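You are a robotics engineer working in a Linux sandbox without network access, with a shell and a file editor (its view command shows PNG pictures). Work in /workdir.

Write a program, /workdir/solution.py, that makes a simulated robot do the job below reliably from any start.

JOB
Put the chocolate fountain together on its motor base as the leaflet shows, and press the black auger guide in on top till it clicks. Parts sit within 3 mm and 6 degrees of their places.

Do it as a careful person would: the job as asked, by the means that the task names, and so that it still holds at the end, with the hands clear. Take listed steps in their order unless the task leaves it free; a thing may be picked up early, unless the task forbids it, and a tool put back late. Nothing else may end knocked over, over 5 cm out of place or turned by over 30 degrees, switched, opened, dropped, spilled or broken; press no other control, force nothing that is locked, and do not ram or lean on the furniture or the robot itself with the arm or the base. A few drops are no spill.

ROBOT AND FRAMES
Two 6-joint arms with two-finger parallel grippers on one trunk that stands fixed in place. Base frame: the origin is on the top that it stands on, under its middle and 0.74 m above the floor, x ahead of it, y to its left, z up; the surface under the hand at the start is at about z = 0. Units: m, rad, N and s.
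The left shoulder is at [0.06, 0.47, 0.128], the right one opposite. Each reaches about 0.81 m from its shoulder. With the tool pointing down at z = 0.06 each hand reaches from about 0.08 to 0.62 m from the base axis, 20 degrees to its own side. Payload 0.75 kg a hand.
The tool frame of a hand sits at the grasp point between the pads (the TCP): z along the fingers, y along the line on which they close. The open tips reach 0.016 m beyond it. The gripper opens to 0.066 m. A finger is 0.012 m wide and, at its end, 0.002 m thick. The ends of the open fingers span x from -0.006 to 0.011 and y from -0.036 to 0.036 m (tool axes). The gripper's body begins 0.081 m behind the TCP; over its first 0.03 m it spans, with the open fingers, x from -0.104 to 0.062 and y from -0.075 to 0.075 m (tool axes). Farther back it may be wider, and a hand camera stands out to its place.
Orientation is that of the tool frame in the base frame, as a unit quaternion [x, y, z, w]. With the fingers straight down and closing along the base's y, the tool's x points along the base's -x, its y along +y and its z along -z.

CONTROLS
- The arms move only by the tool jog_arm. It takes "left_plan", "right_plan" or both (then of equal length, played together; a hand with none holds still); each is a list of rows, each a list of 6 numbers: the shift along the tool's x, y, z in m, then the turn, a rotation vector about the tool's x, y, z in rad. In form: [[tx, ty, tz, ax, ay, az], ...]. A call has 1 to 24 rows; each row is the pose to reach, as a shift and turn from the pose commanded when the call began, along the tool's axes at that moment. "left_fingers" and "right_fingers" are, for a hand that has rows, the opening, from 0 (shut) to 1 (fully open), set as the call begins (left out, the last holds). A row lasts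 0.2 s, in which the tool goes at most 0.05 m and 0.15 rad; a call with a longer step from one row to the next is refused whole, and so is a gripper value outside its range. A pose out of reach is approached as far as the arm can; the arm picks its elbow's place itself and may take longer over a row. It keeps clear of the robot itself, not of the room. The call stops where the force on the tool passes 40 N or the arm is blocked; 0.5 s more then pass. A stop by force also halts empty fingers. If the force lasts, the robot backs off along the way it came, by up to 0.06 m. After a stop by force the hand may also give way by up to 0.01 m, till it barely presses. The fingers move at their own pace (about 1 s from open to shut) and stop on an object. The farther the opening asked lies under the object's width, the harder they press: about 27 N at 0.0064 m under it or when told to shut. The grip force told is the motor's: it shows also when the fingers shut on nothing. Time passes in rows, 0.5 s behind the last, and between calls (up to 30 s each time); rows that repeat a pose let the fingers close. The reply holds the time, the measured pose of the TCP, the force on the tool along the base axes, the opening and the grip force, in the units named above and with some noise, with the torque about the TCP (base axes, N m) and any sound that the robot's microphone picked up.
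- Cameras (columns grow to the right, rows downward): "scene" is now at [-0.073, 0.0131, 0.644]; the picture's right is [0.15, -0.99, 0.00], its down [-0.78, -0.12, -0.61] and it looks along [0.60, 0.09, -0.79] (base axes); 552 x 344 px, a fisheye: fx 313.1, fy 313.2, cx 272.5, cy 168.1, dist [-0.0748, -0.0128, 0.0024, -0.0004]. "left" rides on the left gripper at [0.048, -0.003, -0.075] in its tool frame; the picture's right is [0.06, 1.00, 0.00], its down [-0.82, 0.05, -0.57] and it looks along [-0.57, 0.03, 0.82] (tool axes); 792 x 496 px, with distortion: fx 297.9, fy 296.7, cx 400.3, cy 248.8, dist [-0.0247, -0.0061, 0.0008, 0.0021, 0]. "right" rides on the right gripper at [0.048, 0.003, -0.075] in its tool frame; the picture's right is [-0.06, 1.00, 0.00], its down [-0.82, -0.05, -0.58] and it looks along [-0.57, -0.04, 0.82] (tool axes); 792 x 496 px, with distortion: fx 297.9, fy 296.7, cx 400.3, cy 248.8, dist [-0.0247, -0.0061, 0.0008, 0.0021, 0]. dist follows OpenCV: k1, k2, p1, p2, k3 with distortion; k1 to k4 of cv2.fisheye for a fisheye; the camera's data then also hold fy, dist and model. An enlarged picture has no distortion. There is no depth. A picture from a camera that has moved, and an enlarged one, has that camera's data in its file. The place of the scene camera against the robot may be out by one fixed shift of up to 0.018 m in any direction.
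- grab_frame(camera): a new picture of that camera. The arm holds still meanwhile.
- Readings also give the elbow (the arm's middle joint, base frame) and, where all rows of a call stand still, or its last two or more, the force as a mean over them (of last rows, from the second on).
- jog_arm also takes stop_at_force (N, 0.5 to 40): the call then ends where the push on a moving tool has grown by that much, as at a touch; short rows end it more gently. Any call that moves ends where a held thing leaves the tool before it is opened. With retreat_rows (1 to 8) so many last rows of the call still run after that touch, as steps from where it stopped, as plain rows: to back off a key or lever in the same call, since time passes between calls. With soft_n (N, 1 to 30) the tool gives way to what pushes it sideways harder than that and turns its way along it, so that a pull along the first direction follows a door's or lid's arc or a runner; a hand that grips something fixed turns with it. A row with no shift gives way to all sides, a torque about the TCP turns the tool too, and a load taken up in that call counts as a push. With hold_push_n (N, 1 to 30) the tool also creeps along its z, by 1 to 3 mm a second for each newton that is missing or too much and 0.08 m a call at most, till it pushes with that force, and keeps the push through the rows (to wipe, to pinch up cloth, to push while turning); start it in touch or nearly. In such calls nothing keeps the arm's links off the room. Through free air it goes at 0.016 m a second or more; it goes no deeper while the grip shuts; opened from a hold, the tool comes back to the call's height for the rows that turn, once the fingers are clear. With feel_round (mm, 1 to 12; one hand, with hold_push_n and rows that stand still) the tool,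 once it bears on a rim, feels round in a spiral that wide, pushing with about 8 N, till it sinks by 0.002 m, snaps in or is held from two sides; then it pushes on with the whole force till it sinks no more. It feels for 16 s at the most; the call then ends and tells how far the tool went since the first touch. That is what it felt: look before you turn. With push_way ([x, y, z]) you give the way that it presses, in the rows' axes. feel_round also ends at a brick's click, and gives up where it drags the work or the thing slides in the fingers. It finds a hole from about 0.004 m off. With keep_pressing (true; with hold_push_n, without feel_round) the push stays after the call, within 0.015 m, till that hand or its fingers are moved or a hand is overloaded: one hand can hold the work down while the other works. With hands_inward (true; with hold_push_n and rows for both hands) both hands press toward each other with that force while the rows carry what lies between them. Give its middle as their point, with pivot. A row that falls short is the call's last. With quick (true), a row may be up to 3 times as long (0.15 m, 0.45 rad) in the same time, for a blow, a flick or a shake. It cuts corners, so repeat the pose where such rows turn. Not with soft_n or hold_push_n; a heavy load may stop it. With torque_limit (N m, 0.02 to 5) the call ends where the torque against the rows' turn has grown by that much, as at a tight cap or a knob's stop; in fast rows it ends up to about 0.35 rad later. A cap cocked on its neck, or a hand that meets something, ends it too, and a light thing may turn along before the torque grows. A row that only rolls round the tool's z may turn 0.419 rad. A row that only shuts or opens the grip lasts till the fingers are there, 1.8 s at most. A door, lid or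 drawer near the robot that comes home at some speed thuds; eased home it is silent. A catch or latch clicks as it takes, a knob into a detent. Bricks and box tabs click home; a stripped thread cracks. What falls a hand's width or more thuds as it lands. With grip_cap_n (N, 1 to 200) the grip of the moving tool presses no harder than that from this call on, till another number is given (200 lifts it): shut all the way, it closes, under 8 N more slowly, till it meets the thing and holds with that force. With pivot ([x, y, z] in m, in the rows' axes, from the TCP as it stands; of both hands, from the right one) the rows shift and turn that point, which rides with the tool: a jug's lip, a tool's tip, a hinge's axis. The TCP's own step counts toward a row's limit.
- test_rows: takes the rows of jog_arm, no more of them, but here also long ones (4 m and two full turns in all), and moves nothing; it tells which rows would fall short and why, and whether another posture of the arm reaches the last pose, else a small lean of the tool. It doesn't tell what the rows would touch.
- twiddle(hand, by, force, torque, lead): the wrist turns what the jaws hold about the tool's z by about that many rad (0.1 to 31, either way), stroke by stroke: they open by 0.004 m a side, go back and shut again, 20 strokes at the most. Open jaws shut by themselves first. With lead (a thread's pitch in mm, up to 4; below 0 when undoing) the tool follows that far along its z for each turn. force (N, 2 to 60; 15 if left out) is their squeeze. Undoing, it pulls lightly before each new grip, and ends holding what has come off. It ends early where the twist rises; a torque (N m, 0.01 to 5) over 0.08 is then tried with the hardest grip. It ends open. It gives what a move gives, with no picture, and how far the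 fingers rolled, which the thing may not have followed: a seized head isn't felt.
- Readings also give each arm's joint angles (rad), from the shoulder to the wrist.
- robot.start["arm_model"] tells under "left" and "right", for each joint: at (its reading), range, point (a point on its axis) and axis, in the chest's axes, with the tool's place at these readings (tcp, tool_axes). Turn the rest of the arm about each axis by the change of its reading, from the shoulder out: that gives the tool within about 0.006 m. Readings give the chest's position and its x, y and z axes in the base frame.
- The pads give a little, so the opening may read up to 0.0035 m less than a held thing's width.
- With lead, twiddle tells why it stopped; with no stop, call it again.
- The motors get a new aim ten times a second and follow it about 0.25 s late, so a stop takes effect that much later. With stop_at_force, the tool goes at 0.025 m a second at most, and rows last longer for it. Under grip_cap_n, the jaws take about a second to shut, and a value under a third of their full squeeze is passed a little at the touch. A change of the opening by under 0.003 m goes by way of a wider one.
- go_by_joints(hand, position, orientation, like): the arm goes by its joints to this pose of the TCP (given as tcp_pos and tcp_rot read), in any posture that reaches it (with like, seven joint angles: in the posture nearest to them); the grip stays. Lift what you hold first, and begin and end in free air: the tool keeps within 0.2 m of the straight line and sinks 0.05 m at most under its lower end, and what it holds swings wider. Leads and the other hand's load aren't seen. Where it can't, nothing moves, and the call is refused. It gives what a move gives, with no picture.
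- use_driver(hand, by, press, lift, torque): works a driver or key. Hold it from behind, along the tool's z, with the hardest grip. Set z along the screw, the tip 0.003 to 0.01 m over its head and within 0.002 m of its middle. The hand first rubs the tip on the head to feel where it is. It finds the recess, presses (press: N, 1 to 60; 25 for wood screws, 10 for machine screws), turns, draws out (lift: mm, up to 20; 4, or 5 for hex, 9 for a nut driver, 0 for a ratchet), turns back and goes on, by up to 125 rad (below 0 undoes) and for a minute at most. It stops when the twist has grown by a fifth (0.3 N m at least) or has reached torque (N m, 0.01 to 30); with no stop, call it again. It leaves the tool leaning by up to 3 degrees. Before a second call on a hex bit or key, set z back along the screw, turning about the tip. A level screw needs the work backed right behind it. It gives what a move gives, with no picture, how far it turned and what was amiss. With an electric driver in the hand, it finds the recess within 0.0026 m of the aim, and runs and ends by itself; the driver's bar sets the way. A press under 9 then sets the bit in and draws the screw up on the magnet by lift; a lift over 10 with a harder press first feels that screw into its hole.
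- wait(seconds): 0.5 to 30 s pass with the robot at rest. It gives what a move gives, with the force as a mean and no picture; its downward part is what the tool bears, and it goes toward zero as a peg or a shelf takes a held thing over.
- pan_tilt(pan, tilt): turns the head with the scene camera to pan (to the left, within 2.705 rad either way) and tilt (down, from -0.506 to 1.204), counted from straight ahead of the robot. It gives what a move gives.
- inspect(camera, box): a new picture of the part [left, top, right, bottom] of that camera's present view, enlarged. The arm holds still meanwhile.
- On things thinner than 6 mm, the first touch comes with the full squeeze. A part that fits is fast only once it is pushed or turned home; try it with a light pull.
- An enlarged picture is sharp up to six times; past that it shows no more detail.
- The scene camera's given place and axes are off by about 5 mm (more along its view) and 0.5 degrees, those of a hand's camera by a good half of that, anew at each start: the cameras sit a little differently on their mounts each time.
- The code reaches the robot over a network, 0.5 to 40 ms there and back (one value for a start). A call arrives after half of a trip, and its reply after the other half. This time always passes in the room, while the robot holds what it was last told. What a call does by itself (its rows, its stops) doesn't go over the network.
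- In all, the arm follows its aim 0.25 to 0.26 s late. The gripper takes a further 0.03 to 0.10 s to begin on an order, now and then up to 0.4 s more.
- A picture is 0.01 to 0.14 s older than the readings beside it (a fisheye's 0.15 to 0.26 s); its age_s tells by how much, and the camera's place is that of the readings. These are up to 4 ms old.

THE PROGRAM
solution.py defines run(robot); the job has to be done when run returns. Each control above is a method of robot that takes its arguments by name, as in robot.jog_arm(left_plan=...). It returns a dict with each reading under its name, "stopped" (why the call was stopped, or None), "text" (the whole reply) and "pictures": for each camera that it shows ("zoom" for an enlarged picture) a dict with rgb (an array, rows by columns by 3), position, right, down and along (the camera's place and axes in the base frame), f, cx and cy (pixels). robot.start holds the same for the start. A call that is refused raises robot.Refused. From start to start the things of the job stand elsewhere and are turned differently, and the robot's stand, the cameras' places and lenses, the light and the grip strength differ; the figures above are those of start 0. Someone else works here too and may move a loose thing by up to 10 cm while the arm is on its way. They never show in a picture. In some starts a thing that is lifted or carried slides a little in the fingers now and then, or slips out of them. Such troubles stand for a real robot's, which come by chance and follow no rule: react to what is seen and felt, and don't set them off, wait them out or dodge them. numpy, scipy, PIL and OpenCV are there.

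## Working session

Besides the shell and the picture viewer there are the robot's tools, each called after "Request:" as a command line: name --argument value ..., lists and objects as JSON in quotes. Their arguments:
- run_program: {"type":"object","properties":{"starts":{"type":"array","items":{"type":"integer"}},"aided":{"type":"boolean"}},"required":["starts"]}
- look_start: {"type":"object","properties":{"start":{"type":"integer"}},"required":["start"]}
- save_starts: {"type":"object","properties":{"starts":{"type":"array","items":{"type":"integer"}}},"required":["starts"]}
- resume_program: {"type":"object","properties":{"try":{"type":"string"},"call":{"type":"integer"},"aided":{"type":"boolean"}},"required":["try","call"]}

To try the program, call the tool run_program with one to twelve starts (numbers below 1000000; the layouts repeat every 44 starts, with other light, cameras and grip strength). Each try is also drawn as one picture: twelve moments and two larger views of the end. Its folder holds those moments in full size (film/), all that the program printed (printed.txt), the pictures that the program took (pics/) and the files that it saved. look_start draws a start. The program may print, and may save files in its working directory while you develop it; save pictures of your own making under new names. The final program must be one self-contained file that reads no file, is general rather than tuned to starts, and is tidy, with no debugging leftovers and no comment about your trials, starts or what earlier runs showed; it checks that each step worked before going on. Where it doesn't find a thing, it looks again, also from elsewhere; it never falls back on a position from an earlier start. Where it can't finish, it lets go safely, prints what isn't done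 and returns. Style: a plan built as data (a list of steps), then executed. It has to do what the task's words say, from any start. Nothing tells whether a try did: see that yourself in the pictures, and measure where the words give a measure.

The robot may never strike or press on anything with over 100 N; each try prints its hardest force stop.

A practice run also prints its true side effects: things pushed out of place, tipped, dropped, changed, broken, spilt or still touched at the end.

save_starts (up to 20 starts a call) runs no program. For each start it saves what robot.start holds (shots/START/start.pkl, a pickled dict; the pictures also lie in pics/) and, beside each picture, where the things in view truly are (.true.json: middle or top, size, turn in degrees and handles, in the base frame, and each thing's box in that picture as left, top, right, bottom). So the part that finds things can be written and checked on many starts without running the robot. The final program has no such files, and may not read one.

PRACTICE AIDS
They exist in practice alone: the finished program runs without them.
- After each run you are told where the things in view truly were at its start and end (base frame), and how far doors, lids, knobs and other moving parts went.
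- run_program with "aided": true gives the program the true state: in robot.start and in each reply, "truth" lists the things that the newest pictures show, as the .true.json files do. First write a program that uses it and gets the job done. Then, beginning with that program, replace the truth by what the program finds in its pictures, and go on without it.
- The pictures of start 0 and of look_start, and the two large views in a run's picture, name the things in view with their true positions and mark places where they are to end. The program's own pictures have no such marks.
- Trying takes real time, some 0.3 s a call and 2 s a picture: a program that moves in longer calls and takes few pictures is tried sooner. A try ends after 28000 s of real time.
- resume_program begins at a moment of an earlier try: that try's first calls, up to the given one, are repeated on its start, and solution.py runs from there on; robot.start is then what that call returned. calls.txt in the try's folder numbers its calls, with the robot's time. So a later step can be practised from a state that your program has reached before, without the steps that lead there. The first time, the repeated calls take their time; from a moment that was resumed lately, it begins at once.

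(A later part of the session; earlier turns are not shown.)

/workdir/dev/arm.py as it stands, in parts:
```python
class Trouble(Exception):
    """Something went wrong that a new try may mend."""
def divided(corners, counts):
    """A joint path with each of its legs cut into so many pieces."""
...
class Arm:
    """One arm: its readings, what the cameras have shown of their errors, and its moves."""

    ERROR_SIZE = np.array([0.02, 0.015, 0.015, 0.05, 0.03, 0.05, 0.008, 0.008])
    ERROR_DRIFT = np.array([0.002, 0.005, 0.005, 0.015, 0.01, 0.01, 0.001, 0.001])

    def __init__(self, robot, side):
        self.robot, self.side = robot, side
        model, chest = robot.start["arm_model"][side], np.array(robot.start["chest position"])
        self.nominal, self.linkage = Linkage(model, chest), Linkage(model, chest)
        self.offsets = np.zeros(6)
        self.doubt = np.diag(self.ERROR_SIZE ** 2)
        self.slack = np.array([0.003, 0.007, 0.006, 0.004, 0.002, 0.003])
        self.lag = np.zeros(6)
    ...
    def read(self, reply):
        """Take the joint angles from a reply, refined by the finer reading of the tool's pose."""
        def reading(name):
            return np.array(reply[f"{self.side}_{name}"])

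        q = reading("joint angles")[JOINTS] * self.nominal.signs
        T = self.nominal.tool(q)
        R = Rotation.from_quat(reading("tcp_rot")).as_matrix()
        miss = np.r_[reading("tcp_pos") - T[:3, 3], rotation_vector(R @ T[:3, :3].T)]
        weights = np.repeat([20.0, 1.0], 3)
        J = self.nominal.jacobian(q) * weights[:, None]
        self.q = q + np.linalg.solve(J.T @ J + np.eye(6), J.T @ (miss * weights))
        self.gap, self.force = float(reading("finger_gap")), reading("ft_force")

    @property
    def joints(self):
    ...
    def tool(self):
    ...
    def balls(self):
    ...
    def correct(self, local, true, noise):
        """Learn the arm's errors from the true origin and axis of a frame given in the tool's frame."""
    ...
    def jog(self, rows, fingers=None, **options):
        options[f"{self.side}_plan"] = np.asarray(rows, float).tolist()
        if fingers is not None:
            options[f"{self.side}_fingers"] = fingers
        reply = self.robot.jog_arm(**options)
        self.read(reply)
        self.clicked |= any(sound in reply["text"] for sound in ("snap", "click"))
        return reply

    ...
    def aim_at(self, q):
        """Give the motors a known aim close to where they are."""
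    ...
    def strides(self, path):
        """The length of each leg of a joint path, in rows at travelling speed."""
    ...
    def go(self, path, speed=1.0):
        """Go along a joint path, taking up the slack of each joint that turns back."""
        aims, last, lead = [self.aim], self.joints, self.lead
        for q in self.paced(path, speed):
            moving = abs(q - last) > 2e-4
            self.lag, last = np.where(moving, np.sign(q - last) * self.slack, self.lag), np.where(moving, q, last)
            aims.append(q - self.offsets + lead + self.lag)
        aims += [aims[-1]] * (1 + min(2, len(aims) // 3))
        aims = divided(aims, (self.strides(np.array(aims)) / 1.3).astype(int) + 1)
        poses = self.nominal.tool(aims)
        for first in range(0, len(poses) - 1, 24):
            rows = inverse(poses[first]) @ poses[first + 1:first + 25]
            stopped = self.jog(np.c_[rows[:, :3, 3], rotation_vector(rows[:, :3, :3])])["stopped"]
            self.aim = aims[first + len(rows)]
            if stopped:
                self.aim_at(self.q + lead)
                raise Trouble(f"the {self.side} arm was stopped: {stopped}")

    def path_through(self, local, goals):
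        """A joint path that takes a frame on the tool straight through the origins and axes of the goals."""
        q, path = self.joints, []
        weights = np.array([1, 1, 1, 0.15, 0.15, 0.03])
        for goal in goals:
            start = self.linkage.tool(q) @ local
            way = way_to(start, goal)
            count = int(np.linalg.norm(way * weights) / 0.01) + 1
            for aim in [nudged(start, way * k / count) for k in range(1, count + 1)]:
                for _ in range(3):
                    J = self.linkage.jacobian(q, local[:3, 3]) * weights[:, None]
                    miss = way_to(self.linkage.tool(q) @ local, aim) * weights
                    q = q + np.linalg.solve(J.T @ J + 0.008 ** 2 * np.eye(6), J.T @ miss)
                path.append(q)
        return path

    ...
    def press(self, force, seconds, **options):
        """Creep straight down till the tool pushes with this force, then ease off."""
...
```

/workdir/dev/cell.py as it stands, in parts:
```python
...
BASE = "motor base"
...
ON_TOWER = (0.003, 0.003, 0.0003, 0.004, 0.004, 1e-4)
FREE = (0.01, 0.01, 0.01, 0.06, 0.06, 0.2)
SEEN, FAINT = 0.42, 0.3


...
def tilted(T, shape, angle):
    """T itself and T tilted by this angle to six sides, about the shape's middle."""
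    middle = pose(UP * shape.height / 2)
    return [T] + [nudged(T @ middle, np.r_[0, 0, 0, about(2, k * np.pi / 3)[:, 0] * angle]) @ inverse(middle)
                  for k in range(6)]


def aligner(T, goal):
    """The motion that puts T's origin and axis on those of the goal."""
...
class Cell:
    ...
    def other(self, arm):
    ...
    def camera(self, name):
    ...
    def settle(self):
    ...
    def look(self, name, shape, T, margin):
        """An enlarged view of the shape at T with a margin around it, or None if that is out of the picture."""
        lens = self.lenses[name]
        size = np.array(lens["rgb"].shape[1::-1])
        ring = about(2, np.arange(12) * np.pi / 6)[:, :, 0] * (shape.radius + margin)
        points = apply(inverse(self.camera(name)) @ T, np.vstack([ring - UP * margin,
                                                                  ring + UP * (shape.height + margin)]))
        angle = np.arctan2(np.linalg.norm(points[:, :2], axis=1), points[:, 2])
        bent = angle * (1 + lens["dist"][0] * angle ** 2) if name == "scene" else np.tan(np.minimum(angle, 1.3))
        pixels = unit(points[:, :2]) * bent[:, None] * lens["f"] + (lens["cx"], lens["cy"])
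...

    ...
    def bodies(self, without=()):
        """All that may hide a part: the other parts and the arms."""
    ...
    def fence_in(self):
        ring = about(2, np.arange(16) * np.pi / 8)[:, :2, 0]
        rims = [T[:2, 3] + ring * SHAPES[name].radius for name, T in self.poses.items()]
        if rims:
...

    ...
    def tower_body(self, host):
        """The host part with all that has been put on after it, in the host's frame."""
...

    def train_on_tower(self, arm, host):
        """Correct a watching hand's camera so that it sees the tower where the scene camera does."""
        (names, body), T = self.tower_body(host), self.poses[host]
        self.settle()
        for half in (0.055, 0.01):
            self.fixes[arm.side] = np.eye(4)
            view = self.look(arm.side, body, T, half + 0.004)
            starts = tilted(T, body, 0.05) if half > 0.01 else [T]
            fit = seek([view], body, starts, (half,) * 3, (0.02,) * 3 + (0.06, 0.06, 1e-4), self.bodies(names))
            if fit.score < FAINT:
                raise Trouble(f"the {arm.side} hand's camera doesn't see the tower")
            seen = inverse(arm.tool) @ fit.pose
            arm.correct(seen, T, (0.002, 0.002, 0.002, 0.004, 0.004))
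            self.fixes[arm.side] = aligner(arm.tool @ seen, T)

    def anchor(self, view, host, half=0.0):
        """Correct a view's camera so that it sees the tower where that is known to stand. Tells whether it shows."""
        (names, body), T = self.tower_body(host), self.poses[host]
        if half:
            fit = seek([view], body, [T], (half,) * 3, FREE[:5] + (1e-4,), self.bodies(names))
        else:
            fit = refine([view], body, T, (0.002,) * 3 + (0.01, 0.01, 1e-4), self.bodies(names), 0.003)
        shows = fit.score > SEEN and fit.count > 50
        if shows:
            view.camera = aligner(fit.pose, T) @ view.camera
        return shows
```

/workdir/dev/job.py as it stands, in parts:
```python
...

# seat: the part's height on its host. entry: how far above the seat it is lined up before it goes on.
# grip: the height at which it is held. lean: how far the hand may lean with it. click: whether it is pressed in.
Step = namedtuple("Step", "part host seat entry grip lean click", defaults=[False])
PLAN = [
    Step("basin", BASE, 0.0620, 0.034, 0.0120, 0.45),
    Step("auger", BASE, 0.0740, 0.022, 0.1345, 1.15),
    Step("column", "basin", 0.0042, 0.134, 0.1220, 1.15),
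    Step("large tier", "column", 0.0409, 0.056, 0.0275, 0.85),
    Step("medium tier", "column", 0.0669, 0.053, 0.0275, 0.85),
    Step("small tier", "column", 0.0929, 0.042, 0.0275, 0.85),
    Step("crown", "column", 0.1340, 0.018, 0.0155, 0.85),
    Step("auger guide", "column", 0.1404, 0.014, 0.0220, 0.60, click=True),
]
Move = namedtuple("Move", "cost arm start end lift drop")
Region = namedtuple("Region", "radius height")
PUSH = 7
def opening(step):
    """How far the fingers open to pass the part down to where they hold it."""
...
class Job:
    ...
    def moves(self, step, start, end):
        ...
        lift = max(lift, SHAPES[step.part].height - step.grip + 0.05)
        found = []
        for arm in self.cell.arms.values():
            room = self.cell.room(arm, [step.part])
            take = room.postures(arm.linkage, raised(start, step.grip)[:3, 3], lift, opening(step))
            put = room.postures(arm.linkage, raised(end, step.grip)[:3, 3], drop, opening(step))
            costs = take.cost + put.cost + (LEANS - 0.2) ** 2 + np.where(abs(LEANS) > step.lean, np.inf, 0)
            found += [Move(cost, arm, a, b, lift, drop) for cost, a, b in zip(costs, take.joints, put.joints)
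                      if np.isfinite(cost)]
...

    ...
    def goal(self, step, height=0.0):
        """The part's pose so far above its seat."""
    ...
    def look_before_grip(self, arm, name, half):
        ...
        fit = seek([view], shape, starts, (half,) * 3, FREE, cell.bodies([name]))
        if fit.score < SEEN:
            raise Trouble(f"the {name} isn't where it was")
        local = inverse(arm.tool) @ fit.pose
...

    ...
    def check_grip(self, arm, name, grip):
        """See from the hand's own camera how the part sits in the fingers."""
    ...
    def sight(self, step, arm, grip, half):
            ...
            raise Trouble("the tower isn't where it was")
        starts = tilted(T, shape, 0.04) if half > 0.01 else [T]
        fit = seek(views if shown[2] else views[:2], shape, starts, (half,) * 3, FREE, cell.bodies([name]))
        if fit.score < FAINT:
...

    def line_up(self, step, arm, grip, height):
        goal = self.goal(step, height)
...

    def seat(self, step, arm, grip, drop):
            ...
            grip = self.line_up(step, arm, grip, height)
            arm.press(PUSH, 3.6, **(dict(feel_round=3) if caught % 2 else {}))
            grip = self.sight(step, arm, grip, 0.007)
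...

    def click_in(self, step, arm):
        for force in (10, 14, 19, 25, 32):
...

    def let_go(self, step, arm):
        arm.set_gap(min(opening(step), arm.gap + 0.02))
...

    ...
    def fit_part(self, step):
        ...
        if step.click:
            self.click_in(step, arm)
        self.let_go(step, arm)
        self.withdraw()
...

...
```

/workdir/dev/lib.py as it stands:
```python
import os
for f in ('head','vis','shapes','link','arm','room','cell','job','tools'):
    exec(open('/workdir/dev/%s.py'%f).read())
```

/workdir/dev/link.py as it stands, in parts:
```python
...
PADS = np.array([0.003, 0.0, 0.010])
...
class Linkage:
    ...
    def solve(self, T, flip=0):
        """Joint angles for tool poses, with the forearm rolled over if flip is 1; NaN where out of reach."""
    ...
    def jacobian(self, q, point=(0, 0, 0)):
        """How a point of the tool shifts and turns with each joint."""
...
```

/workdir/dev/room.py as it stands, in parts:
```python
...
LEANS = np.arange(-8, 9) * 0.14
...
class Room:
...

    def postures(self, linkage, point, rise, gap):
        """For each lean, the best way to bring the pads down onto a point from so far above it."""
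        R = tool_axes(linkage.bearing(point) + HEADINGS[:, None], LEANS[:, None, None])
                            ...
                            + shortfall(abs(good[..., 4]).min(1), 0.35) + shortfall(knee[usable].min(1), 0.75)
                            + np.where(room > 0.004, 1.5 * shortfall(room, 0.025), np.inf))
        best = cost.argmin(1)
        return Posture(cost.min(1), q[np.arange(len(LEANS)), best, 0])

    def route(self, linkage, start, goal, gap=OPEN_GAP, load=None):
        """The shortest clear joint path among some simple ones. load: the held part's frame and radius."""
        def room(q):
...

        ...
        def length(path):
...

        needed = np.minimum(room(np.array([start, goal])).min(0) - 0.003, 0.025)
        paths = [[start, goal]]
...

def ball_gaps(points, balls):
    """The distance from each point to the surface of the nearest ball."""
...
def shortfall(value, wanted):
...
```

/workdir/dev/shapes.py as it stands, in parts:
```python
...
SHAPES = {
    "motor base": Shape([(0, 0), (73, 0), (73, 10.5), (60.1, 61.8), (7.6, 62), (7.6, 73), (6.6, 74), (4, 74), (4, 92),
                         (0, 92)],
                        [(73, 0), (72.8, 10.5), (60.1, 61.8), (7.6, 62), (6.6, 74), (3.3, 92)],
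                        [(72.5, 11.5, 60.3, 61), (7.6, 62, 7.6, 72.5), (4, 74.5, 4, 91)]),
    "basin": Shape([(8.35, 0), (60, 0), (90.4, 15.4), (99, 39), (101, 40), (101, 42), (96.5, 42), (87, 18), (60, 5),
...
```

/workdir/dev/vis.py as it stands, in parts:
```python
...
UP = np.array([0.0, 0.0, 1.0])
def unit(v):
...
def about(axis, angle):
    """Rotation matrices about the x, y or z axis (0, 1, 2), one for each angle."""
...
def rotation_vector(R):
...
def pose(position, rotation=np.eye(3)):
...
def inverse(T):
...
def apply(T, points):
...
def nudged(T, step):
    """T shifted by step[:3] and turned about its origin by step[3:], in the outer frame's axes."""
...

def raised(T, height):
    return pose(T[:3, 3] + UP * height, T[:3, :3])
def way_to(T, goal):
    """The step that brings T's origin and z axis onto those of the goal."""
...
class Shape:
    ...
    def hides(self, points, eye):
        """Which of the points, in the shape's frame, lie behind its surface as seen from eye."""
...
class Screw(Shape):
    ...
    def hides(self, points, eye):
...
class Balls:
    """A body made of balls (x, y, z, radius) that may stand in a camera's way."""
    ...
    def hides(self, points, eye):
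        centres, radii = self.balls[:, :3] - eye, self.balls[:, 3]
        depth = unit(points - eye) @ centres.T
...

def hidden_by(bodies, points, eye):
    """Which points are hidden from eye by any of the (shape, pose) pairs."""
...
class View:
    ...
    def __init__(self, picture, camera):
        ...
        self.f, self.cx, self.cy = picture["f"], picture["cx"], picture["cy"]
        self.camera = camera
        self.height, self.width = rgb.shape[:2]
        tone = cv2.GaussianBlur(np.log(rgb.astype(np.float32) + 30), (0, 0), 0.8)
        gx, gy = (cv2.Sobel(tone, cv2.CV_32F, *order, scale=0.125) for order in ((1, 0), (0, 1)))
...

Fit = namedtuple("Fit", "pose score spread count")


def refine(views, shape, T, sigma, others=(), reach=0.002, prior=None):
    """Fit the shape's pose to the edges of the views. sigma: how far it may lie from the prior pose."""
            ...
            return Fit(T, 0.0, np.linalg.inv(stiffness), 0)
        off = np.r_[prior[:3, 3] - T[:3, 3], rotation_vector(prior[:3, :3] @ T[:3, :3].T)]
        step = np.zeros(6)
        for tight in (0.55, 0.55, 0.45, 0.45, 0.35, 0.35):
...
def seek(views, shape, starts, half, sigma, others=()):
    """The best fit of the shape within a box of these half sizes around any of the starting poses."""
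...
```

Request:
run_program --starts '[44,88]' --aided true

```text
start 44: the program ran to its end; ended at 82 s after 58 calls; force stops 0; side effects: none; picture: runs/021_start44/film.png
truly, at the start (base frame, m): fountain motor base middle [0.295, 0.151, 0.046], turned -89.0 degrees; fountain basin middle [0.399, 0.388, 0.021], turned -87.0 degrees; auger middle [0.159, 0.272, 0.083], turned -104.0 degrees; fountain column middle [0.139, 0.089, 0.074], turned -140.0 degrees; large tier middle [0.413, -0.192, 0.017], turned 14.0 degrees; medium tier middle [0.431, -0.009, 0.017], turned -101.0 degrees; small tier middle [0.166, -0.171, 0.017], turned 79.0 degrees; crown middle [0.225, -0.042, 0.011], turned -163.0 degrees; auger guide middle [0.412, 0.185, 0.017], turned -71.0 degrees; auger stand middle [0.159, 0.272, 0.015], turned -104.0 degrees; leaflet middle [0.619, 0.11, 0.133], turned -90.0 degrees; purple tea tin middle [0.345, -0.34, 0.03], turned -65.0 degrees; green tea tin middle [0.435, -0.34, 0.03], turned -92.0 degrees; red tea tin middle [0.345, -0.425, 0.03], turned -74.0 degrees; yellow tea tin middle [0.435, -0.425, 0.03], turned -101.0 degrees
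truly, at the end (base frame, m): fountain motor base middle [0.295, 0.151, 0.046], turned -89.0 degrees; fountain basin middle [0.399, 0.388, 0.021], turned -87.0 degrees; auger middle [0.159, 0.272, 0.083], turned -104.0 degrees; fountain column middle [0.139, 0.089, 0.074], turned -140.0 degrees; large tier middle [0.413, -0.192, 0.017], turned 14.0 degrees; medium tier middle [0.431, -0.009, 0.017], turned -101.0 degrees; small tier middle [0.166, -0.171, 0.017], turned 79.0 degrees; crown middle [0.225, -0.042, 0.011], turned -163.0 degrees; auger guide middle [0.412, 0.185, 0.017], turned -71.0 degrees; purple tea tin middle [0.345, -0.34, 0.03], turned -65.0 degrees; green tea tin middle [0.435, -0.34, 0.03], turned -92.0 degrees; red tea tin middle [0.345, -0.425, 0.03], turned -74.0 degrees; tea scoop middle [0.245, -0.43, 0.009], turned -90.0 degrees; yellow tea tin middle [0.435, -0.425, 0.03], turned -101.0 degrees; auger stand middle [0.159, 0.272, 0.015], turned -104.0 degrees; blue tea tin middle [0.345, -0.51, 0.03], turned -83.0 degrees

start 88: the program ran to its end; ended at 82 s after 60 calls; force stops 0; side effects: none; picture: runs/021_start88/film.png
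truly, at the start (base frame, m): fountain motor base middle [0.295, 0.152, 0.046], turned -89.0 degrees; fountain basin middle [0.399, 0.389, 0.021], turned -87.0 degrees; auger middle [0.159, 0.272, 0.083], turned -104.0 degrees; fountain column middle [0.138, 0.089, 0.074], turned -140.0 degrees; large tier middle [0.413, -0.191, 0.017], turned 14.0 degrees; medium tier middle [0.431, -0.009, 0.017], turned -101.0 degrees; small tier middle [0.166, -0.171, 0.017], turned 79.0 degrees; crown middle [0.225, -0.042, 0.011], turned -163.0 degrees; auger guide middle [0.412, 0.186, 0.017], turned -71.0 degrees; auger stand middle [0.159, 0.272, 0.015], turned -104.0 degrees; purple tea tin middle [0.345, -0.34, 0.03], turned -65.0 degrees; green tea tin middle [0.435, -0.34, 0.03], turned -92.0 degrees; leaflet middle [0.619, 0.11, 0.133], turned -90.0 degrees; red tea tin middle [0.345, -0.425, 0.03], turned -74.0 degrees; yellow tea tin middle [0.435, -0.425, 0.03], turned -101.0 degrees; tea scoop middle [0.245, -0.43, 0.009], turned -90.0 degrees
truly, at the end (base frame, m): fountain motor base middle [0.295, 0.152, 0.046], turned -89.0 degrees; fountain basin middle [0.399, 0.389, 0.021], turned -87.0 degrees; auger middle [0.159, 0.272, 0.083], turned -104.0 degrees; fountain column middle [0.138, 0.089, 0.074], turned -140.0 degrees; large tier middle [0.413, -0.191, 0.017], turned 14.0 degrees; medium tier middle [0.431, -0.009, 0.017], turned -101.0 degrees; small tier middle [0.166, -0.171, 0.017], turned 79.0 degrees; crown middle [0.225, -0.042, 0.011], turned -163.0 degrees; auger guide middle [0.412, 0.186, 0.017], turned -71.0 degrees; purple tea tin middle [0.345, -0.34, 0.03], turned -65.0 degrees; green tea tin middle [0.435, -0.34, 0.03], turned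 -92.0 degrees; red tea tin middle [0.345, -0.425, 0.03], turned -74.0 degrees; tea scoop middle [0.245, -0.43, 0.009], turned -90.0 degrees; yellow tea tin middle [0.435, -0.425, 0.03], turned -101.0 degrees; auger stand middle [0.159, 0.272, 0.015], turned -104.0 degrees; blue tea tin middle [0.345, -0.51, 0.03], turned -83.0 degrees
```

```bash
cd /workdir; grep -E " K |\) F " runs/021_start44/dbg.txt | cut -c1-130; grep -E " K " runs/021_start88/dbg.txt
```

```text
c11 (0, 0, -5) F [0.5 1.6 2.2] T [-0.02 0.00 0.03] moved [-0.2 0.0 -0.0 -0.6 0.3]
c13 (0, 0, -10) F [1.6 2.1 5.0] T [0.18 -0.10 0.03] moved [-0.2 -0.2 -0.0 -2.0 2.9]
c15 (0, 0, -15) F [2.8 4.8 7.1] T [0.27 -0.19 0.00] moved [-0.4 -0.6 0.1 -8.2 4.2]
c17 (0, 0, -20) F [5.4 8.6 12.5] T [0.07 -0.03 -0.01] moved [-0.3 -0.7 0.1 -7.8 5.7]
c19 (4, 0, -20) F [-1.1 9.7 13.1] T [0.08 0.13 -0.08] moved [-0.4 -0.6 0.1 -7.0 4.7]
c21 (0, 4, -20) F [4.0 1.3 11.6] T [-0.01 -0.12 -0.02] moved [-0.4 -0.9 -0.0 -9.1 2.7]
c23 (-4, 0, -20) F [10.7 3.4 14.0] T [0.28 -0.38 0.05] moved [-0.8 -1.1 0.1 -11.1 7.0]
c25 (0, -4, -20) F [3.6 11.3 11.8] T [0.48 -0.22 -0.03] moved [-1.0 -1.4 -0.1 -14.2 6.2]
c27 (0, 0, -10) F [1.2 2.0 8.2] T [-0.08 0.04 0.00] moved [-1.2 -1.3 -0.1 -11.7 7.0]
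c29 (0, 0, 0) F [0.0 1.6 -0.1] T [-0.13 0.08 -0.06] moved [-0.2 1.5 1.5 5.1 0.4]
c39 (0, 0, -5) F [-0.8 1.4 2.8] T [0.08 0.00 0.02] moved [-0.1 -0.1 0.0 -5.8 -4.8]
c41 (0, 0, -10) F [0.4 3.4 10.3] T [-0.09 0.15 -0.08] moved [-0.2 -0.1 -0.1 -8.0 -7.0]
c43 (0, 0, -15) F [0.0 6.4 12.0] T [0.08 0.12 -0.18] moved [-0.3 -0.1 -0.1 -10.4 -8.4]
c45 (0, 0, -20) F [-1.8 4.6 14.4] T [0.20 -0.11 -0.20] moved [-0.5 -0.1 -0.2 -18.0 -12.8]
c47 (4, 0, -20) F [-8.3 6.2 19.3] T [0.06 0.22 -0.10] moved [-0.7 0.1 -0.4 -22.5 -16.6]
c49 (0, 4, -20) F [1.3 -3.4 16.3] T [-0.20 -0.04 0.11] moved [-0.3 -0.2 -0.3 -13.3 -9.6]
c51 (-4, 0, -20) F [5.7 4.2 12.2] T [0.19 -0.38 -0.01] moved [-0.5 -0.3 -0.3 -17.5 -10.8]
c53 (0, -4, -20) F [-2.5 12.4 14.2] T [0.35 -0.15 -0.15] moved [-0.9 -1.1 -0.4 -32.8 -13.5]
c55 (0, 0, -10) F [0.0 1.8 7.5] T [-0.07 -0.02 0.01] moved [-0.2 -1.4 -0.2 -15.6 -4.3]
c57 (0, 0, 0) F [0.0 0.5 0.1] T [-0.07 0.07 0.06] moved [-0.4 0.8 0.7 -1.5 -1.7]
c58 K 0 76.8 resid 0.238 range 5.78
c58 K 1 219.3 resid 0.405 range 6.55
c58 K 2 236.3 resid 0.599 range 8.36
c58 K 3 26.3 resid 0.324 range 2.44
c58 K 4 73.2 resid 0.273 range 4.11
c58 K 5 -1.1 resid 0.088 range 0.31
c60 K 0 82.9 resid 0.329 range 5.31
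c60 K 1 216.6 resid 0.558 range 7.49
c60 K 2 243.2 resid 0.553 range 9.73
c60 K 3 27.9 resid 0.327 range 2.58
c60 K 4 74.8 resid 0.295 range 4.35
c60 K 5 -1.7 resid 0.095 range 0.36
```

```bash
cd /workdir/dev; cat >> fuse2.py <<'EOF'
bad=[]
for r in R:
    for k,v in enumerate(r['views']):
        a,p=Fit(*v['a']),Fit(*v['p'])
        e=apply(p.pose,UP*SHAPES[r['name']].height/2)-r['mid']; ray=unit(r['mid']-v['eye']); lat=np.linalg.norm(e-ray*(e@ray))
        if p.count>0 and (lat>0.0025 or p.count<50 or p.score<0.36): print(r['f'][23:-4].replace('/dbg/','#'),r['name'],k,'lat %.1f'%(lat*1e3),'p %.2f %d'%(p.score,p.count),'a %.2f %d'%(a.score,a.count),end=' || ')
EOF
python3 fuse2.py | tail -1
```

```text
2#058 column 2 lat 3.4 p 0.34 699 a 0.60 56 || 5#073 column 2 lat 2.8 p 0.04 664 a 0.45 94 || 7#057 column 2 lat 1.5 p 0.20 584 a 0.79 96 || 7#101 medium tier 2 lat 3.3 p 0.74 260 a 0.77 52 || 7#122 small tier 2 lat 3.3 p 0.43 134 a 0.69 372 || 7#150 auger guide 0 lat 1.6 p 0.25 92 a 0.63 659 || 7#152 auger guide 0 lat 3.6 p 0.17 101 a 0.65 657 || 7#154 auger guide 0 lat 4.1 p 0.32 75 a 0.66 593 || 8#037 auger 0 lat 9.4 p 0.27 20 a 0.86 142 || 8#037 auger 2 lat 9.2 p 0.19 21 a 0.88 99 || 8#039 auger 0 lat 6.4 p 0.22 72 a 0.87 74 || 8#043 auger 2 lat 4.6 p 0.23 46 a 0.57 123 || 8#045 auger 2 lat 4.2 p 0.23 43 a 0.54 124 || 8#047 auger 2 lat 2.9 p 0.16 37 a 0.58 121 || 8#049 auger 2 lat 0.3 p 0.09 25 a 0.77 142 || 8#085 large tier 2 lat 0.8 p 0.36 158 a 0.62 164 || 
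```

```bash
cd /workdir; python3 - <<'EOF'
import re,glob,numpy as np
for f in sorted(glob.glob('/workdir/runs/018_*/dbg.txt')+glob.glob('/workdir/runs/020_*/dbg.txt')):
    n={}; out=[]
    for l in open(f):
        m=re.search(r'#(\d+) check_grip (.*) score ([\d.]+) n(\d+) moved \[(.*?)\]',l)
        if m:
            v=np.array(m[5].split(),float); n[m[2]]=n.get(m[2],0)+1
            if np.linalg.norm(v[:3])>3 or np.linalg.norm(v[3:])>40: out.append('%s.%d %s n%s %s'%(m[2],n[m[2]],m[3],m[4],v.round().astype(int).tolist()))
    print(f.split('/')[-2],' | '.join(out))
EOF
grep -h "gauge" runs/020_start2/dbg.txt | grep lead | cut -c1-150
```

```text
018_start0 auger.1 0.66 n37 [-1, 3, -2, 24, 13] | auger.2 0.62 n130 [-2, 6, -3, 43, 21]
018_start1 auger.1 0.67 n62 [2, 4, 2, 41, -9] | auger.2 0.52 n79 [1, -11, 5, -47, -8]
018_start2 
018_start4 
020_start2 
020_start5 
020_start7 auger.2 0.60 n356 [2, -8, 0, -76, -6]
020_start8 auger.1 0.51 n10 [-1, 6, -6, 45, -17] | auger.2 0.60 n18 [-5, 3, 4, 30, 31] | auger guide.1 0.67 n152 [3, 0, 2, 17, -18]
c34   gauge 3 [3.3 12.0 2.7 6.6 1.0 2.5] q [-0.57 0.14 1.84 -0.01 1.03 -0.00] lead [-0.7 -15.2 -9.8 3.6 0.2 -1.6]
c53   gauge 3 [2.8 13.9 2.9 1.0 1.0 3.9] q [-0.94 0.50 1.15 -0.01 1.34 -0.01] lead [2.1 -26.3 -11.2 -1.8 0.3 2.7]
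c94   gauge 3 [6.0 10.7 4.3 1.0 1.0 5.0] q [1.50 0.76 0.76 0.01 0.62 -0.06] lead [-0.2 -19.8 -8.7 3.3 -5.5 -3.0]
c114   gauge 3 [5.5 13.9 3.9 1.0 1.0 1.0] q [1.04 0.23 1.36 0.01 0.51 -0.05] lead [1.0 -20.8 -11.1 -0.2 -3.4 0.8]
c147   gauge 3 [3.8 9.2 6.9 1.1 1.8 7.0] q [-1.40 -0.01 1.78 -0.02 0.81 0.04] lead [-2.6 -14.8 -11.3 2.4 -1.6 -4.6]
c163   gauge 3 [3.7 9.4 8.9 3.3 3.5 2.9] q [-0.92 0.29 0.75 -0.02 1.51 0.07] lead [1.2 -20.5 -22.7 -1.1 -0.2 0.3]
c225   gauge 5 [7.0 9.3 6.0 1.0 1.0 4.7] q [0.50 -0.07 2.26 0.01 0.40 -0.07] lead [0.6 -13.2 -7.9 -1.8 -2.3 0.8]
c244   gauge 3 [5.9 12.3 1.0 2.7 3.0 4.1] q [1.04 0.61 0.60 0.02 1.36 -0.09] lead [1.2 -26.2 -15.5 -2.0 -5.4 3.8]
c306   gauge 3 [4.2 11.1 5.9 3.4 1.0 1.0] q [0.81 0.17 1.69 0.01 0.69 -0.05] lead [-0.1 -16.7 -11.4 2.2 -4.0 -2.3]
c324   gauge 5 [5.5 14.0 1.7 4.4 1.0 5.8] q [1.05 0.58 0.64 0.00 1.32 -0.06] lead [0.4 -25.1 -9.0 0.4 -3.4 0.6]
c359   gauge 3 [4.1 8.3 6.5 2.0 1.0 5.5] q [0.71 -0.23 2.41 0.42 1.36 -2.53] lead [-1.8 -7.4 -8.1 3.1 4.5 0.5]
c376   gauge 3 [4.4 10.8 1.0 1.7 2.1 1.0] q [1.05 0.61 0.63 0.02 1.35 -0.05] lead [0.3 -19.5 -15.7 -1.2 1.0 -1.0]
c414   gauge 3 [3.9 11.9 1.5 3.1 1.0 4.9] q [-1.29 0.82 0.92 -0.01 0.85 0.05] lead [-0.3 -22.8 -4.5 0.3 -1.9 -2.7]
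c433   gauge 3 [4.2 13.5 3.7 4.8 1.0 3.7] q [-0.93 0.13 1.25 -0.02 1.13 0.04] lead [-0.3 -18.7 -10.4 -0.3 -1.5 -0.0]
c466   gauge 3 [4.4 10.7 7.8 2.4 1.8 6.5] q [-1.36 0.28 1.50 0.36 1.12 -0.99] lead [0.1 -18.2 -9.2 3.5 -3.3 -3.1]
c487   gauge 3 [5.0 11.0 6.4 1.6 1.0 6.3] q [-1.36 0.27 1.49 0.35 1.12 -0.99] lead [-0.7 -18.8 -8.5 4.4 -2.7 -5.0]
c508   gauge 3 [4.6 11.1 8.0 4.1 1.0 7.0] q [-1.36 0.27 1.50 0.34 1.12 -1.00] lead [-1.5 -15.2 -14.7 6.1 4.7 -0.5]
c525   gauge 3 [3.5 14.4 2.0 4.4 1.0 4.5] q [-0.93 0.28 1.02 -0.01 1.39 0.05] lead [-0.6 -16.2 -14.8 -0.0 5.7 -0.0]
```

```bash
cd /workdir/dev; python3 - <<'EOF'
def sub(p,old,new,cnt=1):
    s=open(p).read(); assert old in s,(p,old); open(p,'w').write(s.replace(old,new) if cnt==0 else s.replace(old,new,cnt))
def cut(p,a,b,new):
    s=open(p).read(); i=s.index(a); j=s.index(b,i) if b else len(s); open(p,'w').write(s[:i]+new+s[j:])
open('ed.py','w').write('''def sub(p,old,new,cnt=1):
    p='/workdir/dev/'+p; s=open(p).read(); assert old in s,(p,old); open(p,'w').write(s.replace(old,new) if cnt==0 else s.replace(old,new,cnt))
def cut(p,a,b,new):
    p='/workdir/dev/'+p; s=open(p).read(); i=s.index(a); j=s.index(b,i) if b else len(s); open(p,'w').write(s[:i]+new+s[j:])
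''')
cut('vis.py','''        centres, radii = self.balls[:, :3] - eye''','def hidden_by','''        centres, radii = self.balls[..., None, :, :3] - eye, self.balls[..., None, :, 3]
        depth = (unit(points - eye)[:, None] * centres).sum(-1)
        distance = np.linalg.norm(centres, axis=-1)
        in_front = (depth > 0) & (depth < np.linalg.norm(points - eye, axis=1)[:, None])
        return (in_front & (distance ** 2 - depth ** 2 < radii ** 2) & (distance > 2 * radii)).any(axis=-1)


''')
sub('vis.py','''def raised(T, height):''','''def difference(T, goal):
    """The step that nudges T onto the goal."""
    return np.r_[goal[:3, 3] - T[:3, 3], rotation_vector(goal[:3, :3] @ T[:3, :3].T)]


def circle(count):
    """So many level unit vectors, all round."""
    return about(2, np.arange(count) * 2 * np.pi / count)[:, :, 0]


def raised(T, height):''')
sub('vis.py','''        off = np.r_[prior[:3, 3] - T[:3, 3], rotation_vector(prior[:3, :3] @ T[:3, :3].T)]
        step = np.zeros(6)''','''        off, step = difference(T, prior), np.zeros(6)''')
sub('vis.py','''        self.camera = camera
''','''        self.camera = camera
        self.anchor, self.doubt = camera[:3, 3], np.zeros((6, 6))
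''')
s=open('vis.py').read()+'''

def blend(views, shape, T, prior, sigma, others):
    """Fit the shape near T in each view alone, and weigh the fits by how sure each of them and its camera is."""
    normal = np.diag(1 / np.square(sigma))
    pull, score, count = normal @ difference(T, prior), 0.0, 0
    for view in views:
        fit = refine([view], shape, T, FREE, others, 0.004)
        if fit.score > FAINT and fit.count >= 50:
            lever = np.eye(6)
            lever[:3, 3:] = np.cross(T[:3, 3] - view.anchor, np.eye(3))
            depth = np.r_[T[:3, 3] - view.camera[:3, 3], 0, 0, 0] * 0.012
            weight = np.linalg.inv(4 * (fit.spread + lever @ view.doubt @ lever.T) + np.outer(depth, depth)
                                   + np.diag(np.repeat([0.0003, 0.003], 3) ** 2))
            normal, pull = normal + weight, pull + weight @ difference(T, fit.pose)
            score, count = max(score, fit.score), count + fit.count
    return Fit(nudged(T, np.linalg.solve(normal, pull)), score, np.linalg.inv(normal), count)
'''
s=s.replace('''Fit = namedtuple("Fit", "pose score spread count")
''','''Fit = namedtuple("Fit", "pose score spread count")
SEEN, FAINT = 0.42, 0.33
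FREE = (0.01, 0.01, 0.01, 0.06, 0.06, 0.2)
''')
open('vis.py','w').write(s)
sub('cell.py','''FREE = (0.01, 0.01, 0.01, 0.06, 0.06, 0.2)
SEEN, FAINT = 0.42, 0.3
''','')
cut('cell.py','''    def train_on_tower''',None,'''    def train_on_tower(self, arm, host):
        """Correct a watching hand's camera so that it sees the tower where the scene camera does."""
        self.settle()
        for foot, half in ((BASE, 0.05), (host, 0.008)):
            (names, body), T = self.tower_body(foot), self.poses[foot]
            self.fixes[arm.side] = np.eye(4)
            view = self.look(arm.side, body, T, half + 0.004)
            starts = tilted(T, body, 0.05) if half > 0.01 else [T]
            fit = seek([view], body, starts, (half,) * 3, (0.02,) * 3 + (0.06, 0.06, 1e-4), self.bodies(names))
            if fit.score < SEEN:
                raise Trouble(f"the {arm.side} hand's camera doesn't see the tower")
            seen = inverse(arm.tool) @ fit.pose
            arm.correct(seen, T, (0.002, 0.002, 0.002, 0.004, 0.004))
            self.fixes[arm.side] = aligner(arm.tool @ seen, T)

    def anchor(self, view, host, half=0.0):
        """Correct a view's camera so that it sees the tower where that is known to stand. Tells whether it shows."""
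        (names, body), T = self.tower_body(host), self.poses[host]
        sigma = (FREE[:5] if half else (0.002,) * 3 + (0.01, 0.01)) + (1e-4,)
        if half:
            fit = seek([view], body, [T], (half,) * 3, sigma, self.bodies(names))
        else:
            fit = refine([view], body, T, sigma, self.bodies(names), 0.003)
        shows = fit.score > SEEN and fit.count > 50
        view.anchor, view.doubt = T[:3, 3], fit.spread if shows else np.diag(np.square(sigma))
        if shows:
            view.camera = aligner(fit.pose, T) @ view.camera
        return shows
''')
sub('cell.py',"about(2, np.arange(12) * np.pi / 6)[:, :, 0] * (shape","circle(12) * (shape")
sub('cell.py','''        ring = about(2, np.arange(16) * np.pi / 8)[:, :2, 0]
        rims = [T[:2, 3] + ring * SHAPES''','''        rims = [T[:2, 3] + circle(16)[:, :2] * SHAPES''')
sub('cell.py','''    return [T] + [nudged(T @ middle, np.r_[0, 0, 0, about(2, k * np.pi / 3)[:, 0] * angle]) @ inverse(middle)
                  for k in range(6)]''','''    return [T] + [nudged(T @ middle, np.r_[0, 0, 0, axis * angle]) @ inverse(middle) for axis in circle(6)]''')
sub('arm.py','''        miss = np.r_[reading("tcp_pos") - T[:3, 3], rotation_vector(R @ T[:3, :3].T)]
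''','''        miss = difference(T, pose(reading("tcp_pos"), R))
''')
sub('arm.py','''        self.gap, self.force = float(reading("finger_gap")), reading("ft_force")
''','''        self.gap, self.force = float(reading("finger_gap")), reading("ft_force")
        self.clicked |= any(sound in reply["text"] for sound in ("snap", "click"))
''')
sub('arm.py','''        self.clicked |= any(sound in reply["text"] for sound in ("snap", "click"))
        return reply''','''        return reply''')
cut('arm.py','''        aims += [aims[-1]] * (1 + min''','    def path_through','''        self.play(aims + [aims[-1]] * (1 + min(2, len(aims) // 3)), lead)

    def play(self, aims, lead):
        """Give the motors one aim after the other. Where the arm is stopped, it stays there with this lead."""
        aims = divided(aims, (self.strides(np.array(aims)) / 1.3).astype(int) + 1)
        poses = self.nominal.tool(aims)
        for first in range(0, len(poses) - 1, 24):
            rows = inverse(poses[first]) @ poses[first + 1:first + 25]
            stopped = self.jog(np.c_[rows[:, :3, 3], rotation_vector(rows[:, :3, :3])])["stopped"]
            self.aim = aims[first + len(rows)]
            if stopped:
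                self.aim_at(self.q + lead)
                raise Trouble(f"the {self.side} arm was stopped: {stopped}")

''')
s=open('arm.py').read()+'''
    def press_to_click(self, forces):
        """Bear straight down on what the tool rests on, harder and harder till it clicks, then ease off."""
        rest, lead, start = self.aim - self.lag, self.lead, self.tool @ pose(PADS)
        give = -self.linkage.jacobian(self.joints, PADS)[2] / self.STIFFNESS
        for force in forces:
            aside = np.linalg.norm(way_to(start, self.tool @ pose(PADS))[:2])
            if self.clicked or aside > 0.004:
                break
            self.play(divided([self.aim] + [rest + give * force] * 2, (2, 2)), lead)
        self.aim_at(self.q + lead)
'''
s=s.replace('''    ERROR_DRIFT =''','''    STIFFNESS = np.array([80, 230, 240, 27, 74, 27])
    ERROR_DRIFT =''').replace('''    ERROR_SIZE = np.array([0.02, 0.015, 0.015, 0.05, 0.03, 0.05, 0.008, 0.008])
    STIFFNESS = np.array([80, 230, 240, 27, 74, 27])
''','''    STIFFNESS = np.array([80, 230, 240, 27, 74, 27])
    ERROR_SIZE = np.array([0.02, 0.015, 0.015, 0.05, 0.03, 0.05, 0.008, 0.008])
''')
open('arm.py','w').write(s)
# planner
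sub('room.py','''    def postures(self, linkage, point, rise, gap):
        """For each lean, the best way to bring the pads down onto a point from so far above it."""''','''    def postures(self, linkage, point, rise, gap, sights=()):
        """For each lean, the best way to bring the pads down onto a point from so far above it.

        sights: pairs of points and an eye from which the arm shouldn't hide them."""''')
sub('room.py','''                            + np.where(room > 0.004, 1.5 * shortfall(room, 0.025), np.inf))
''','''                            + np.where(room > 0.004, 1.5 * shortfall(room, 0.025), np.inf))
            screen = Balls(linkage.balls(good[:, -1], gap / 2))
            for points, eye in sights:
                cost[usable] += 2 * screen.hides(points, eye).mean(1) ** 2
''')
cut('room.py','''        needed = np.minimum(room(np.array''','def ball_gaps','''        def clear(path):
            legs = (np.linspace(a, b, int(length([a, b]) / 0.04) + 2) for a, b in zip(path, path[1:]))
            return all((room(leg) >= needed).all() for leg in legs)

        needed = np.minimum(room(np.array([start, goal])).min(0) - 0.003, 0.025)
        paths = [[start, goal]]
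        for shoulder, elbow in itertools.product(np.arange(-0.8, 0.81, 0.16), np.arange(0.8, 2.41, 0.2)):
            first, middle, last = (raised(q, shoulder, elbow) for q in (start, (start + goal) / 2, goal))
            paths += [[start, *stops, goal] for stops in ([first], [middle], [last], [first, last])]
        path = next(filter(clear, sorted(paths, key=length)), None)
        if path is None:
            chance = np.random.default_rng(0)
            stops = start + chance.random((1500, 1)) * (goal - start) + chance.normal(0, 0.4, (1500, 6))
            stops = np.clip(stops, *(linkage.limits + [[0.1], [-0.1]]))
            stops = stops[(room(stops) >= needed).all(1) & (stops[:, 2] > linkage.bend + 0.3)][:150]
            firsts, lasts = ([q for q in stops if clear([end, q])] for end in (start, goal))
            paths = [[start, first, last, goal] for first in firsts for last in lasts]
            path = next(filter(clear, sorted(paths, key=length)[:200]), None)
        return path and path[1:]


''')
sub('job.py','''            put = room.postures(arm.linkage, raised(end, step.grip)[:3, 3], drop, opening(step))
            costs = take.cost + put.cost + (LEANS - 0.2) ** 2 + np.where(abs(LEANS) > step.lean, np.inf, 0)
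''','''            sights = [(joint, self.cell.camera(name)[:3, 3]) for name in ("scene", self.cell.other(arm).side)]
            put = room.postures(arm.linkage, raised(end, step.grip)[:3, 3], drop, opening(step), sights)
            costs = take.cost + put.cost + (LEANS - step.lean) ** 2 + 2 * np.minimum(LEANS, 0) ** 2
            costs[abs(LEANS) > step.most_lean] = np.inf
''')
sub('job.py','''        found = []
        for arm in self.cell.arms.values():''','''        joint = apply(end, np.vstack([circle(8) * SHAPES[step.part].radius + UP * z for z in (0, step.grip / 2)]))
        found = []
        for arm in self.cell.arms.values():''')
cut('job.py','# seat: the part','Move = namedtuple','''# seat: the part's height on its host. entry: how far above the seat it is lined up before it goes on.
# grip: the height at which it is held. lean, most_lean: how far the hand should and may lean with it.
# click: whether it is pressed in.
Step = namedtuple("Step", "part host seat entry grip lean most_lean click", defaults=[False])
PLAN = [
    Step("basin", BASE, 0.0620, 0.034, 0.0120, 0.2, 0.45),
    Step("auger", BASE, 0.0740, 0.022, 0.1345, 0.7, 1.15),
    Step("column", "basin", 0.0042, 0.134, 0.1220, 0.3, 1.15),
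    Step("large tier", "column", 0.0409, 0.056, 0.0275, 0.2, 0.85),
    Step("medium tier", "column", 0.0669, 0.053, 0.0275, 0.2, 0.85),
    Step("small tier", "column", 0.0929, 0.042, 0.0275, 0.2, 0.85),
    Step("crown", "column", 0.1340, 0.018, 0.0155, 0.2, 0.85),
    Step("auger guide", "column", 0.1404, 0.014, 0.0220, 0.1, 0.60, click=True),
]
''')
cut('job.py','''        starts = tilted(T, shape, 0.04) if half > 0.01 else [T]
        fit = seek(views if shown''','    def line_up','''        views, others = views if shown[2] else views[:2], cell.bodies([name])
        rough = seek(views, shape, tilted(T, shape, 0.04) if half > 0.01 else [T], (half,) * 3, FREE, others)
        fit = blend(views, shape, rough.pose, T, (half,) * 3 + (0.1, 0.1, 0.4), others)
        if fit.score < FAINT:
            return self.check_grip(arm, name, grip)
        arm.correct(grip, fit.pose, np.sqrt(np.diag(fit.spread))[:5] + (0.0005, 0.0005, 0.0005, 0.005, 0.005))
        cell.poses[name] = fit.pose
        return inverse(arm.tool) @ fit.pose

''')
cut('job.py','    def click_in','    def let_go','')
sub('job.py','''            self.click_in(step, arm)
''','''            arm.press_to_click(np.arange(10, 37, 3))
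''')
sub('job.py','''        if fit.score < SEEN:
            raise Trouble(f"the {name} isn't where it was")''','''        if fit.score < (SEEN if half > 0.01 else FAINT):
            raise Trouble(f"the {name} isn't where it was")''')
sub('job.py','arm.press(PUSH, 3.6,','arm.press(PUSH - 3 * (step.click and not caught), 3.6,')
EOF
python3 feas.py
```

```text
 0 L0.4/+8       R0.5/+64      L0.0/+16      R2.0/+48      L0.5/+16      L0.3/+24      L0.4/+8       L1.5/+24      3.5s
 1 L0.4/+8       R0.6/+64      L0.0/+16      L1.0/+40      L0.6/+8       L0.4/+32      L0.4/+8       L1.8/-32      4.0s
 2 L0.5/+16      R0.2/+56      L0.2/+32      R1.1/+48      R0.8/+40      R2.2/+40      L0.5/+32      L0.6/+16      3.1s
 3 L0.5/+16      R0.0/+48      L0.1/+32      R0.6/+32      R0.2/+24      R0.7/+16      L0.7/+32      R0.5/+24      3.6s
 4 L0.4/+8       R0.0/+40      R0.3/+40      R0.5/+32      R0.2/+24      R0.3/+24      L0.6/+24      L0.3/+16      3.5s
 5 L0.4/+8       R0.2/+56      L0.3/+24      R0.6/+32      R0.3/+24      R1.5/+24      L0.6/+24      L0.4/+32      3.8s
 6 L0.5/+8       L1.1/+40      R0.4/+48      R0.6/+32      L0.1/+16      L0.1/+16      L0.5/+8       L1.0/+16      7.4s
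 7 L0.6/+8       L1.1/+32      R0.1/+32      R0.8/+16      R0.1/+8       R1.1/-24      R1.1/-8       R0.4/+8       4.3s
 8 L0.7/+0       L1.7/+40      L0.8/+0       R2.5/+48      L1.2/+24      L0.9/-8       L1.4/+32      L0.5/-8       4.2s
 9 L0.5/+16      L0.7/+40      R0.5/+48      R0.6/+32      L0.1/+8       L0.5/+16      R0.6/+16      L0.3/+8       5.3s
10 L0.4/+8       L0.9/+32      L2.5/-40      R1.6/+48      L0.1/+8       R2.8/+48      L0.5/-8       L0.9/+16      3.9s
11 L0.5/+8       L1.0/+40      L0.0/+24      R1.3/+48      R1.8/+48      R2.5/+48      L0.5/+16      L0.2/+0       8.9s
12 L0.5/+8       L1.1/+40      R0.2/+32      R0.7/+32      R0.2/+24      R0.3/+16      R1.0/+8       L0.5/+24      3.5s
13 L0.5/+8       L0.7/+32      L0.0/+24      R1.1/+40      L0.1/+16      L1.5/+48      L0.9/+32      L0.1/+0       3.3s
14 L0.4/+16      L0.4/+32      L0.2/+8       ---           L0.5/+8       L2.0/+48      L0.3/+16      L0.1/+0       3.3s
15 L0.4/+16      L0.6/+40      L0.1/+16      L1.5/+48      R0.7/+40      L0.2/+16      R1.7/+40      L1.3/+16      3.1s
16 L0.5/+8       L0.6/+40      R0.4/+48      R0.7/+32      R0.4/+32      R1.7/+32      L0.6/+24      R0.8/+32      2.7s
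17 L0.5/+16      L0.9/+40      R0.5/+40      R1.1/+16      R0.2/+24      R0.9/+16      L1.3/+16      L0.2/+16      3.1s
18 L0.4/+8       L0.2/+24      R0.3/+48      R0.5/+32      R0.7/+32      R0.4/+16      L0.5/+16      L0.4/+16      3.3s
19 L0.4/+8       L1.1/+48      L2.3/+48      R0.8/+32      R0.5/+32      L0.8/+48      R1.1/+32      L0.3/+0       7.4s
20 L0.4/+8       L0.9/+40      R0.1/+32      R0.6/+24      R0.1/+16      L0.4/+32      R0.8/+8       L0.7/+24      6.6s
21 L0.5/+16      R0.2/+56      L0.0/+24      R0.6/+32      R0.3/+32      R1.6/+32      L0.6/+24      R0.8/+32      3.1s
22 L0.5/+16      L0.4/+32      L1.1/+24      L1.3/+48      R2.1/+48      L0.1/+16      L0.4/+8       L0.8/+16      3.1s
23 L0.5/+8       L1.1/+40      L0.1/+16      R1.0/+32      L0.3/+24      L1.4/+48      L0.6/+16      R0.8/+32      3.3s
24 L0.4/+16      L0.4/+40      L0.7/+16      R1.8/+48      R1.7/+48      L0.9/+48      L0.3/+0       L1.7/+32      3.1s
25 L0.4/+8       L0.5/+16      R1.7/+64      R2.1/+48      L0.2/+16      L0.4/+24      L0.5/+16      L0.8/-16      3.2s
26 L0.5/+16      L0.4/+40      L0.4/+24      R0.6/+32      L0.2/+24      R1.0/+16      L0.5/+8       L0.5/+0       3.7s
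27 L0.4/+16      R0.1/+56      L0.1/+32      R1.2/+24      R0.2/+24      R1.8/+32      R0.7/+24      L0.9/+24      3.1s
28 L0.4/+8       R0.2/+56      R0.3/+40      R0.5/+32      R0.2/+24      R1.3/+24      L0.6/+24      R1.1/+32      2.9s
29 L0.4/+8       R0.1/+48      L0.2/+32      R0.7/+32      R0.4/+32      R1.7/+32      L0.6/+16      R0.7/+32      2.7s
```

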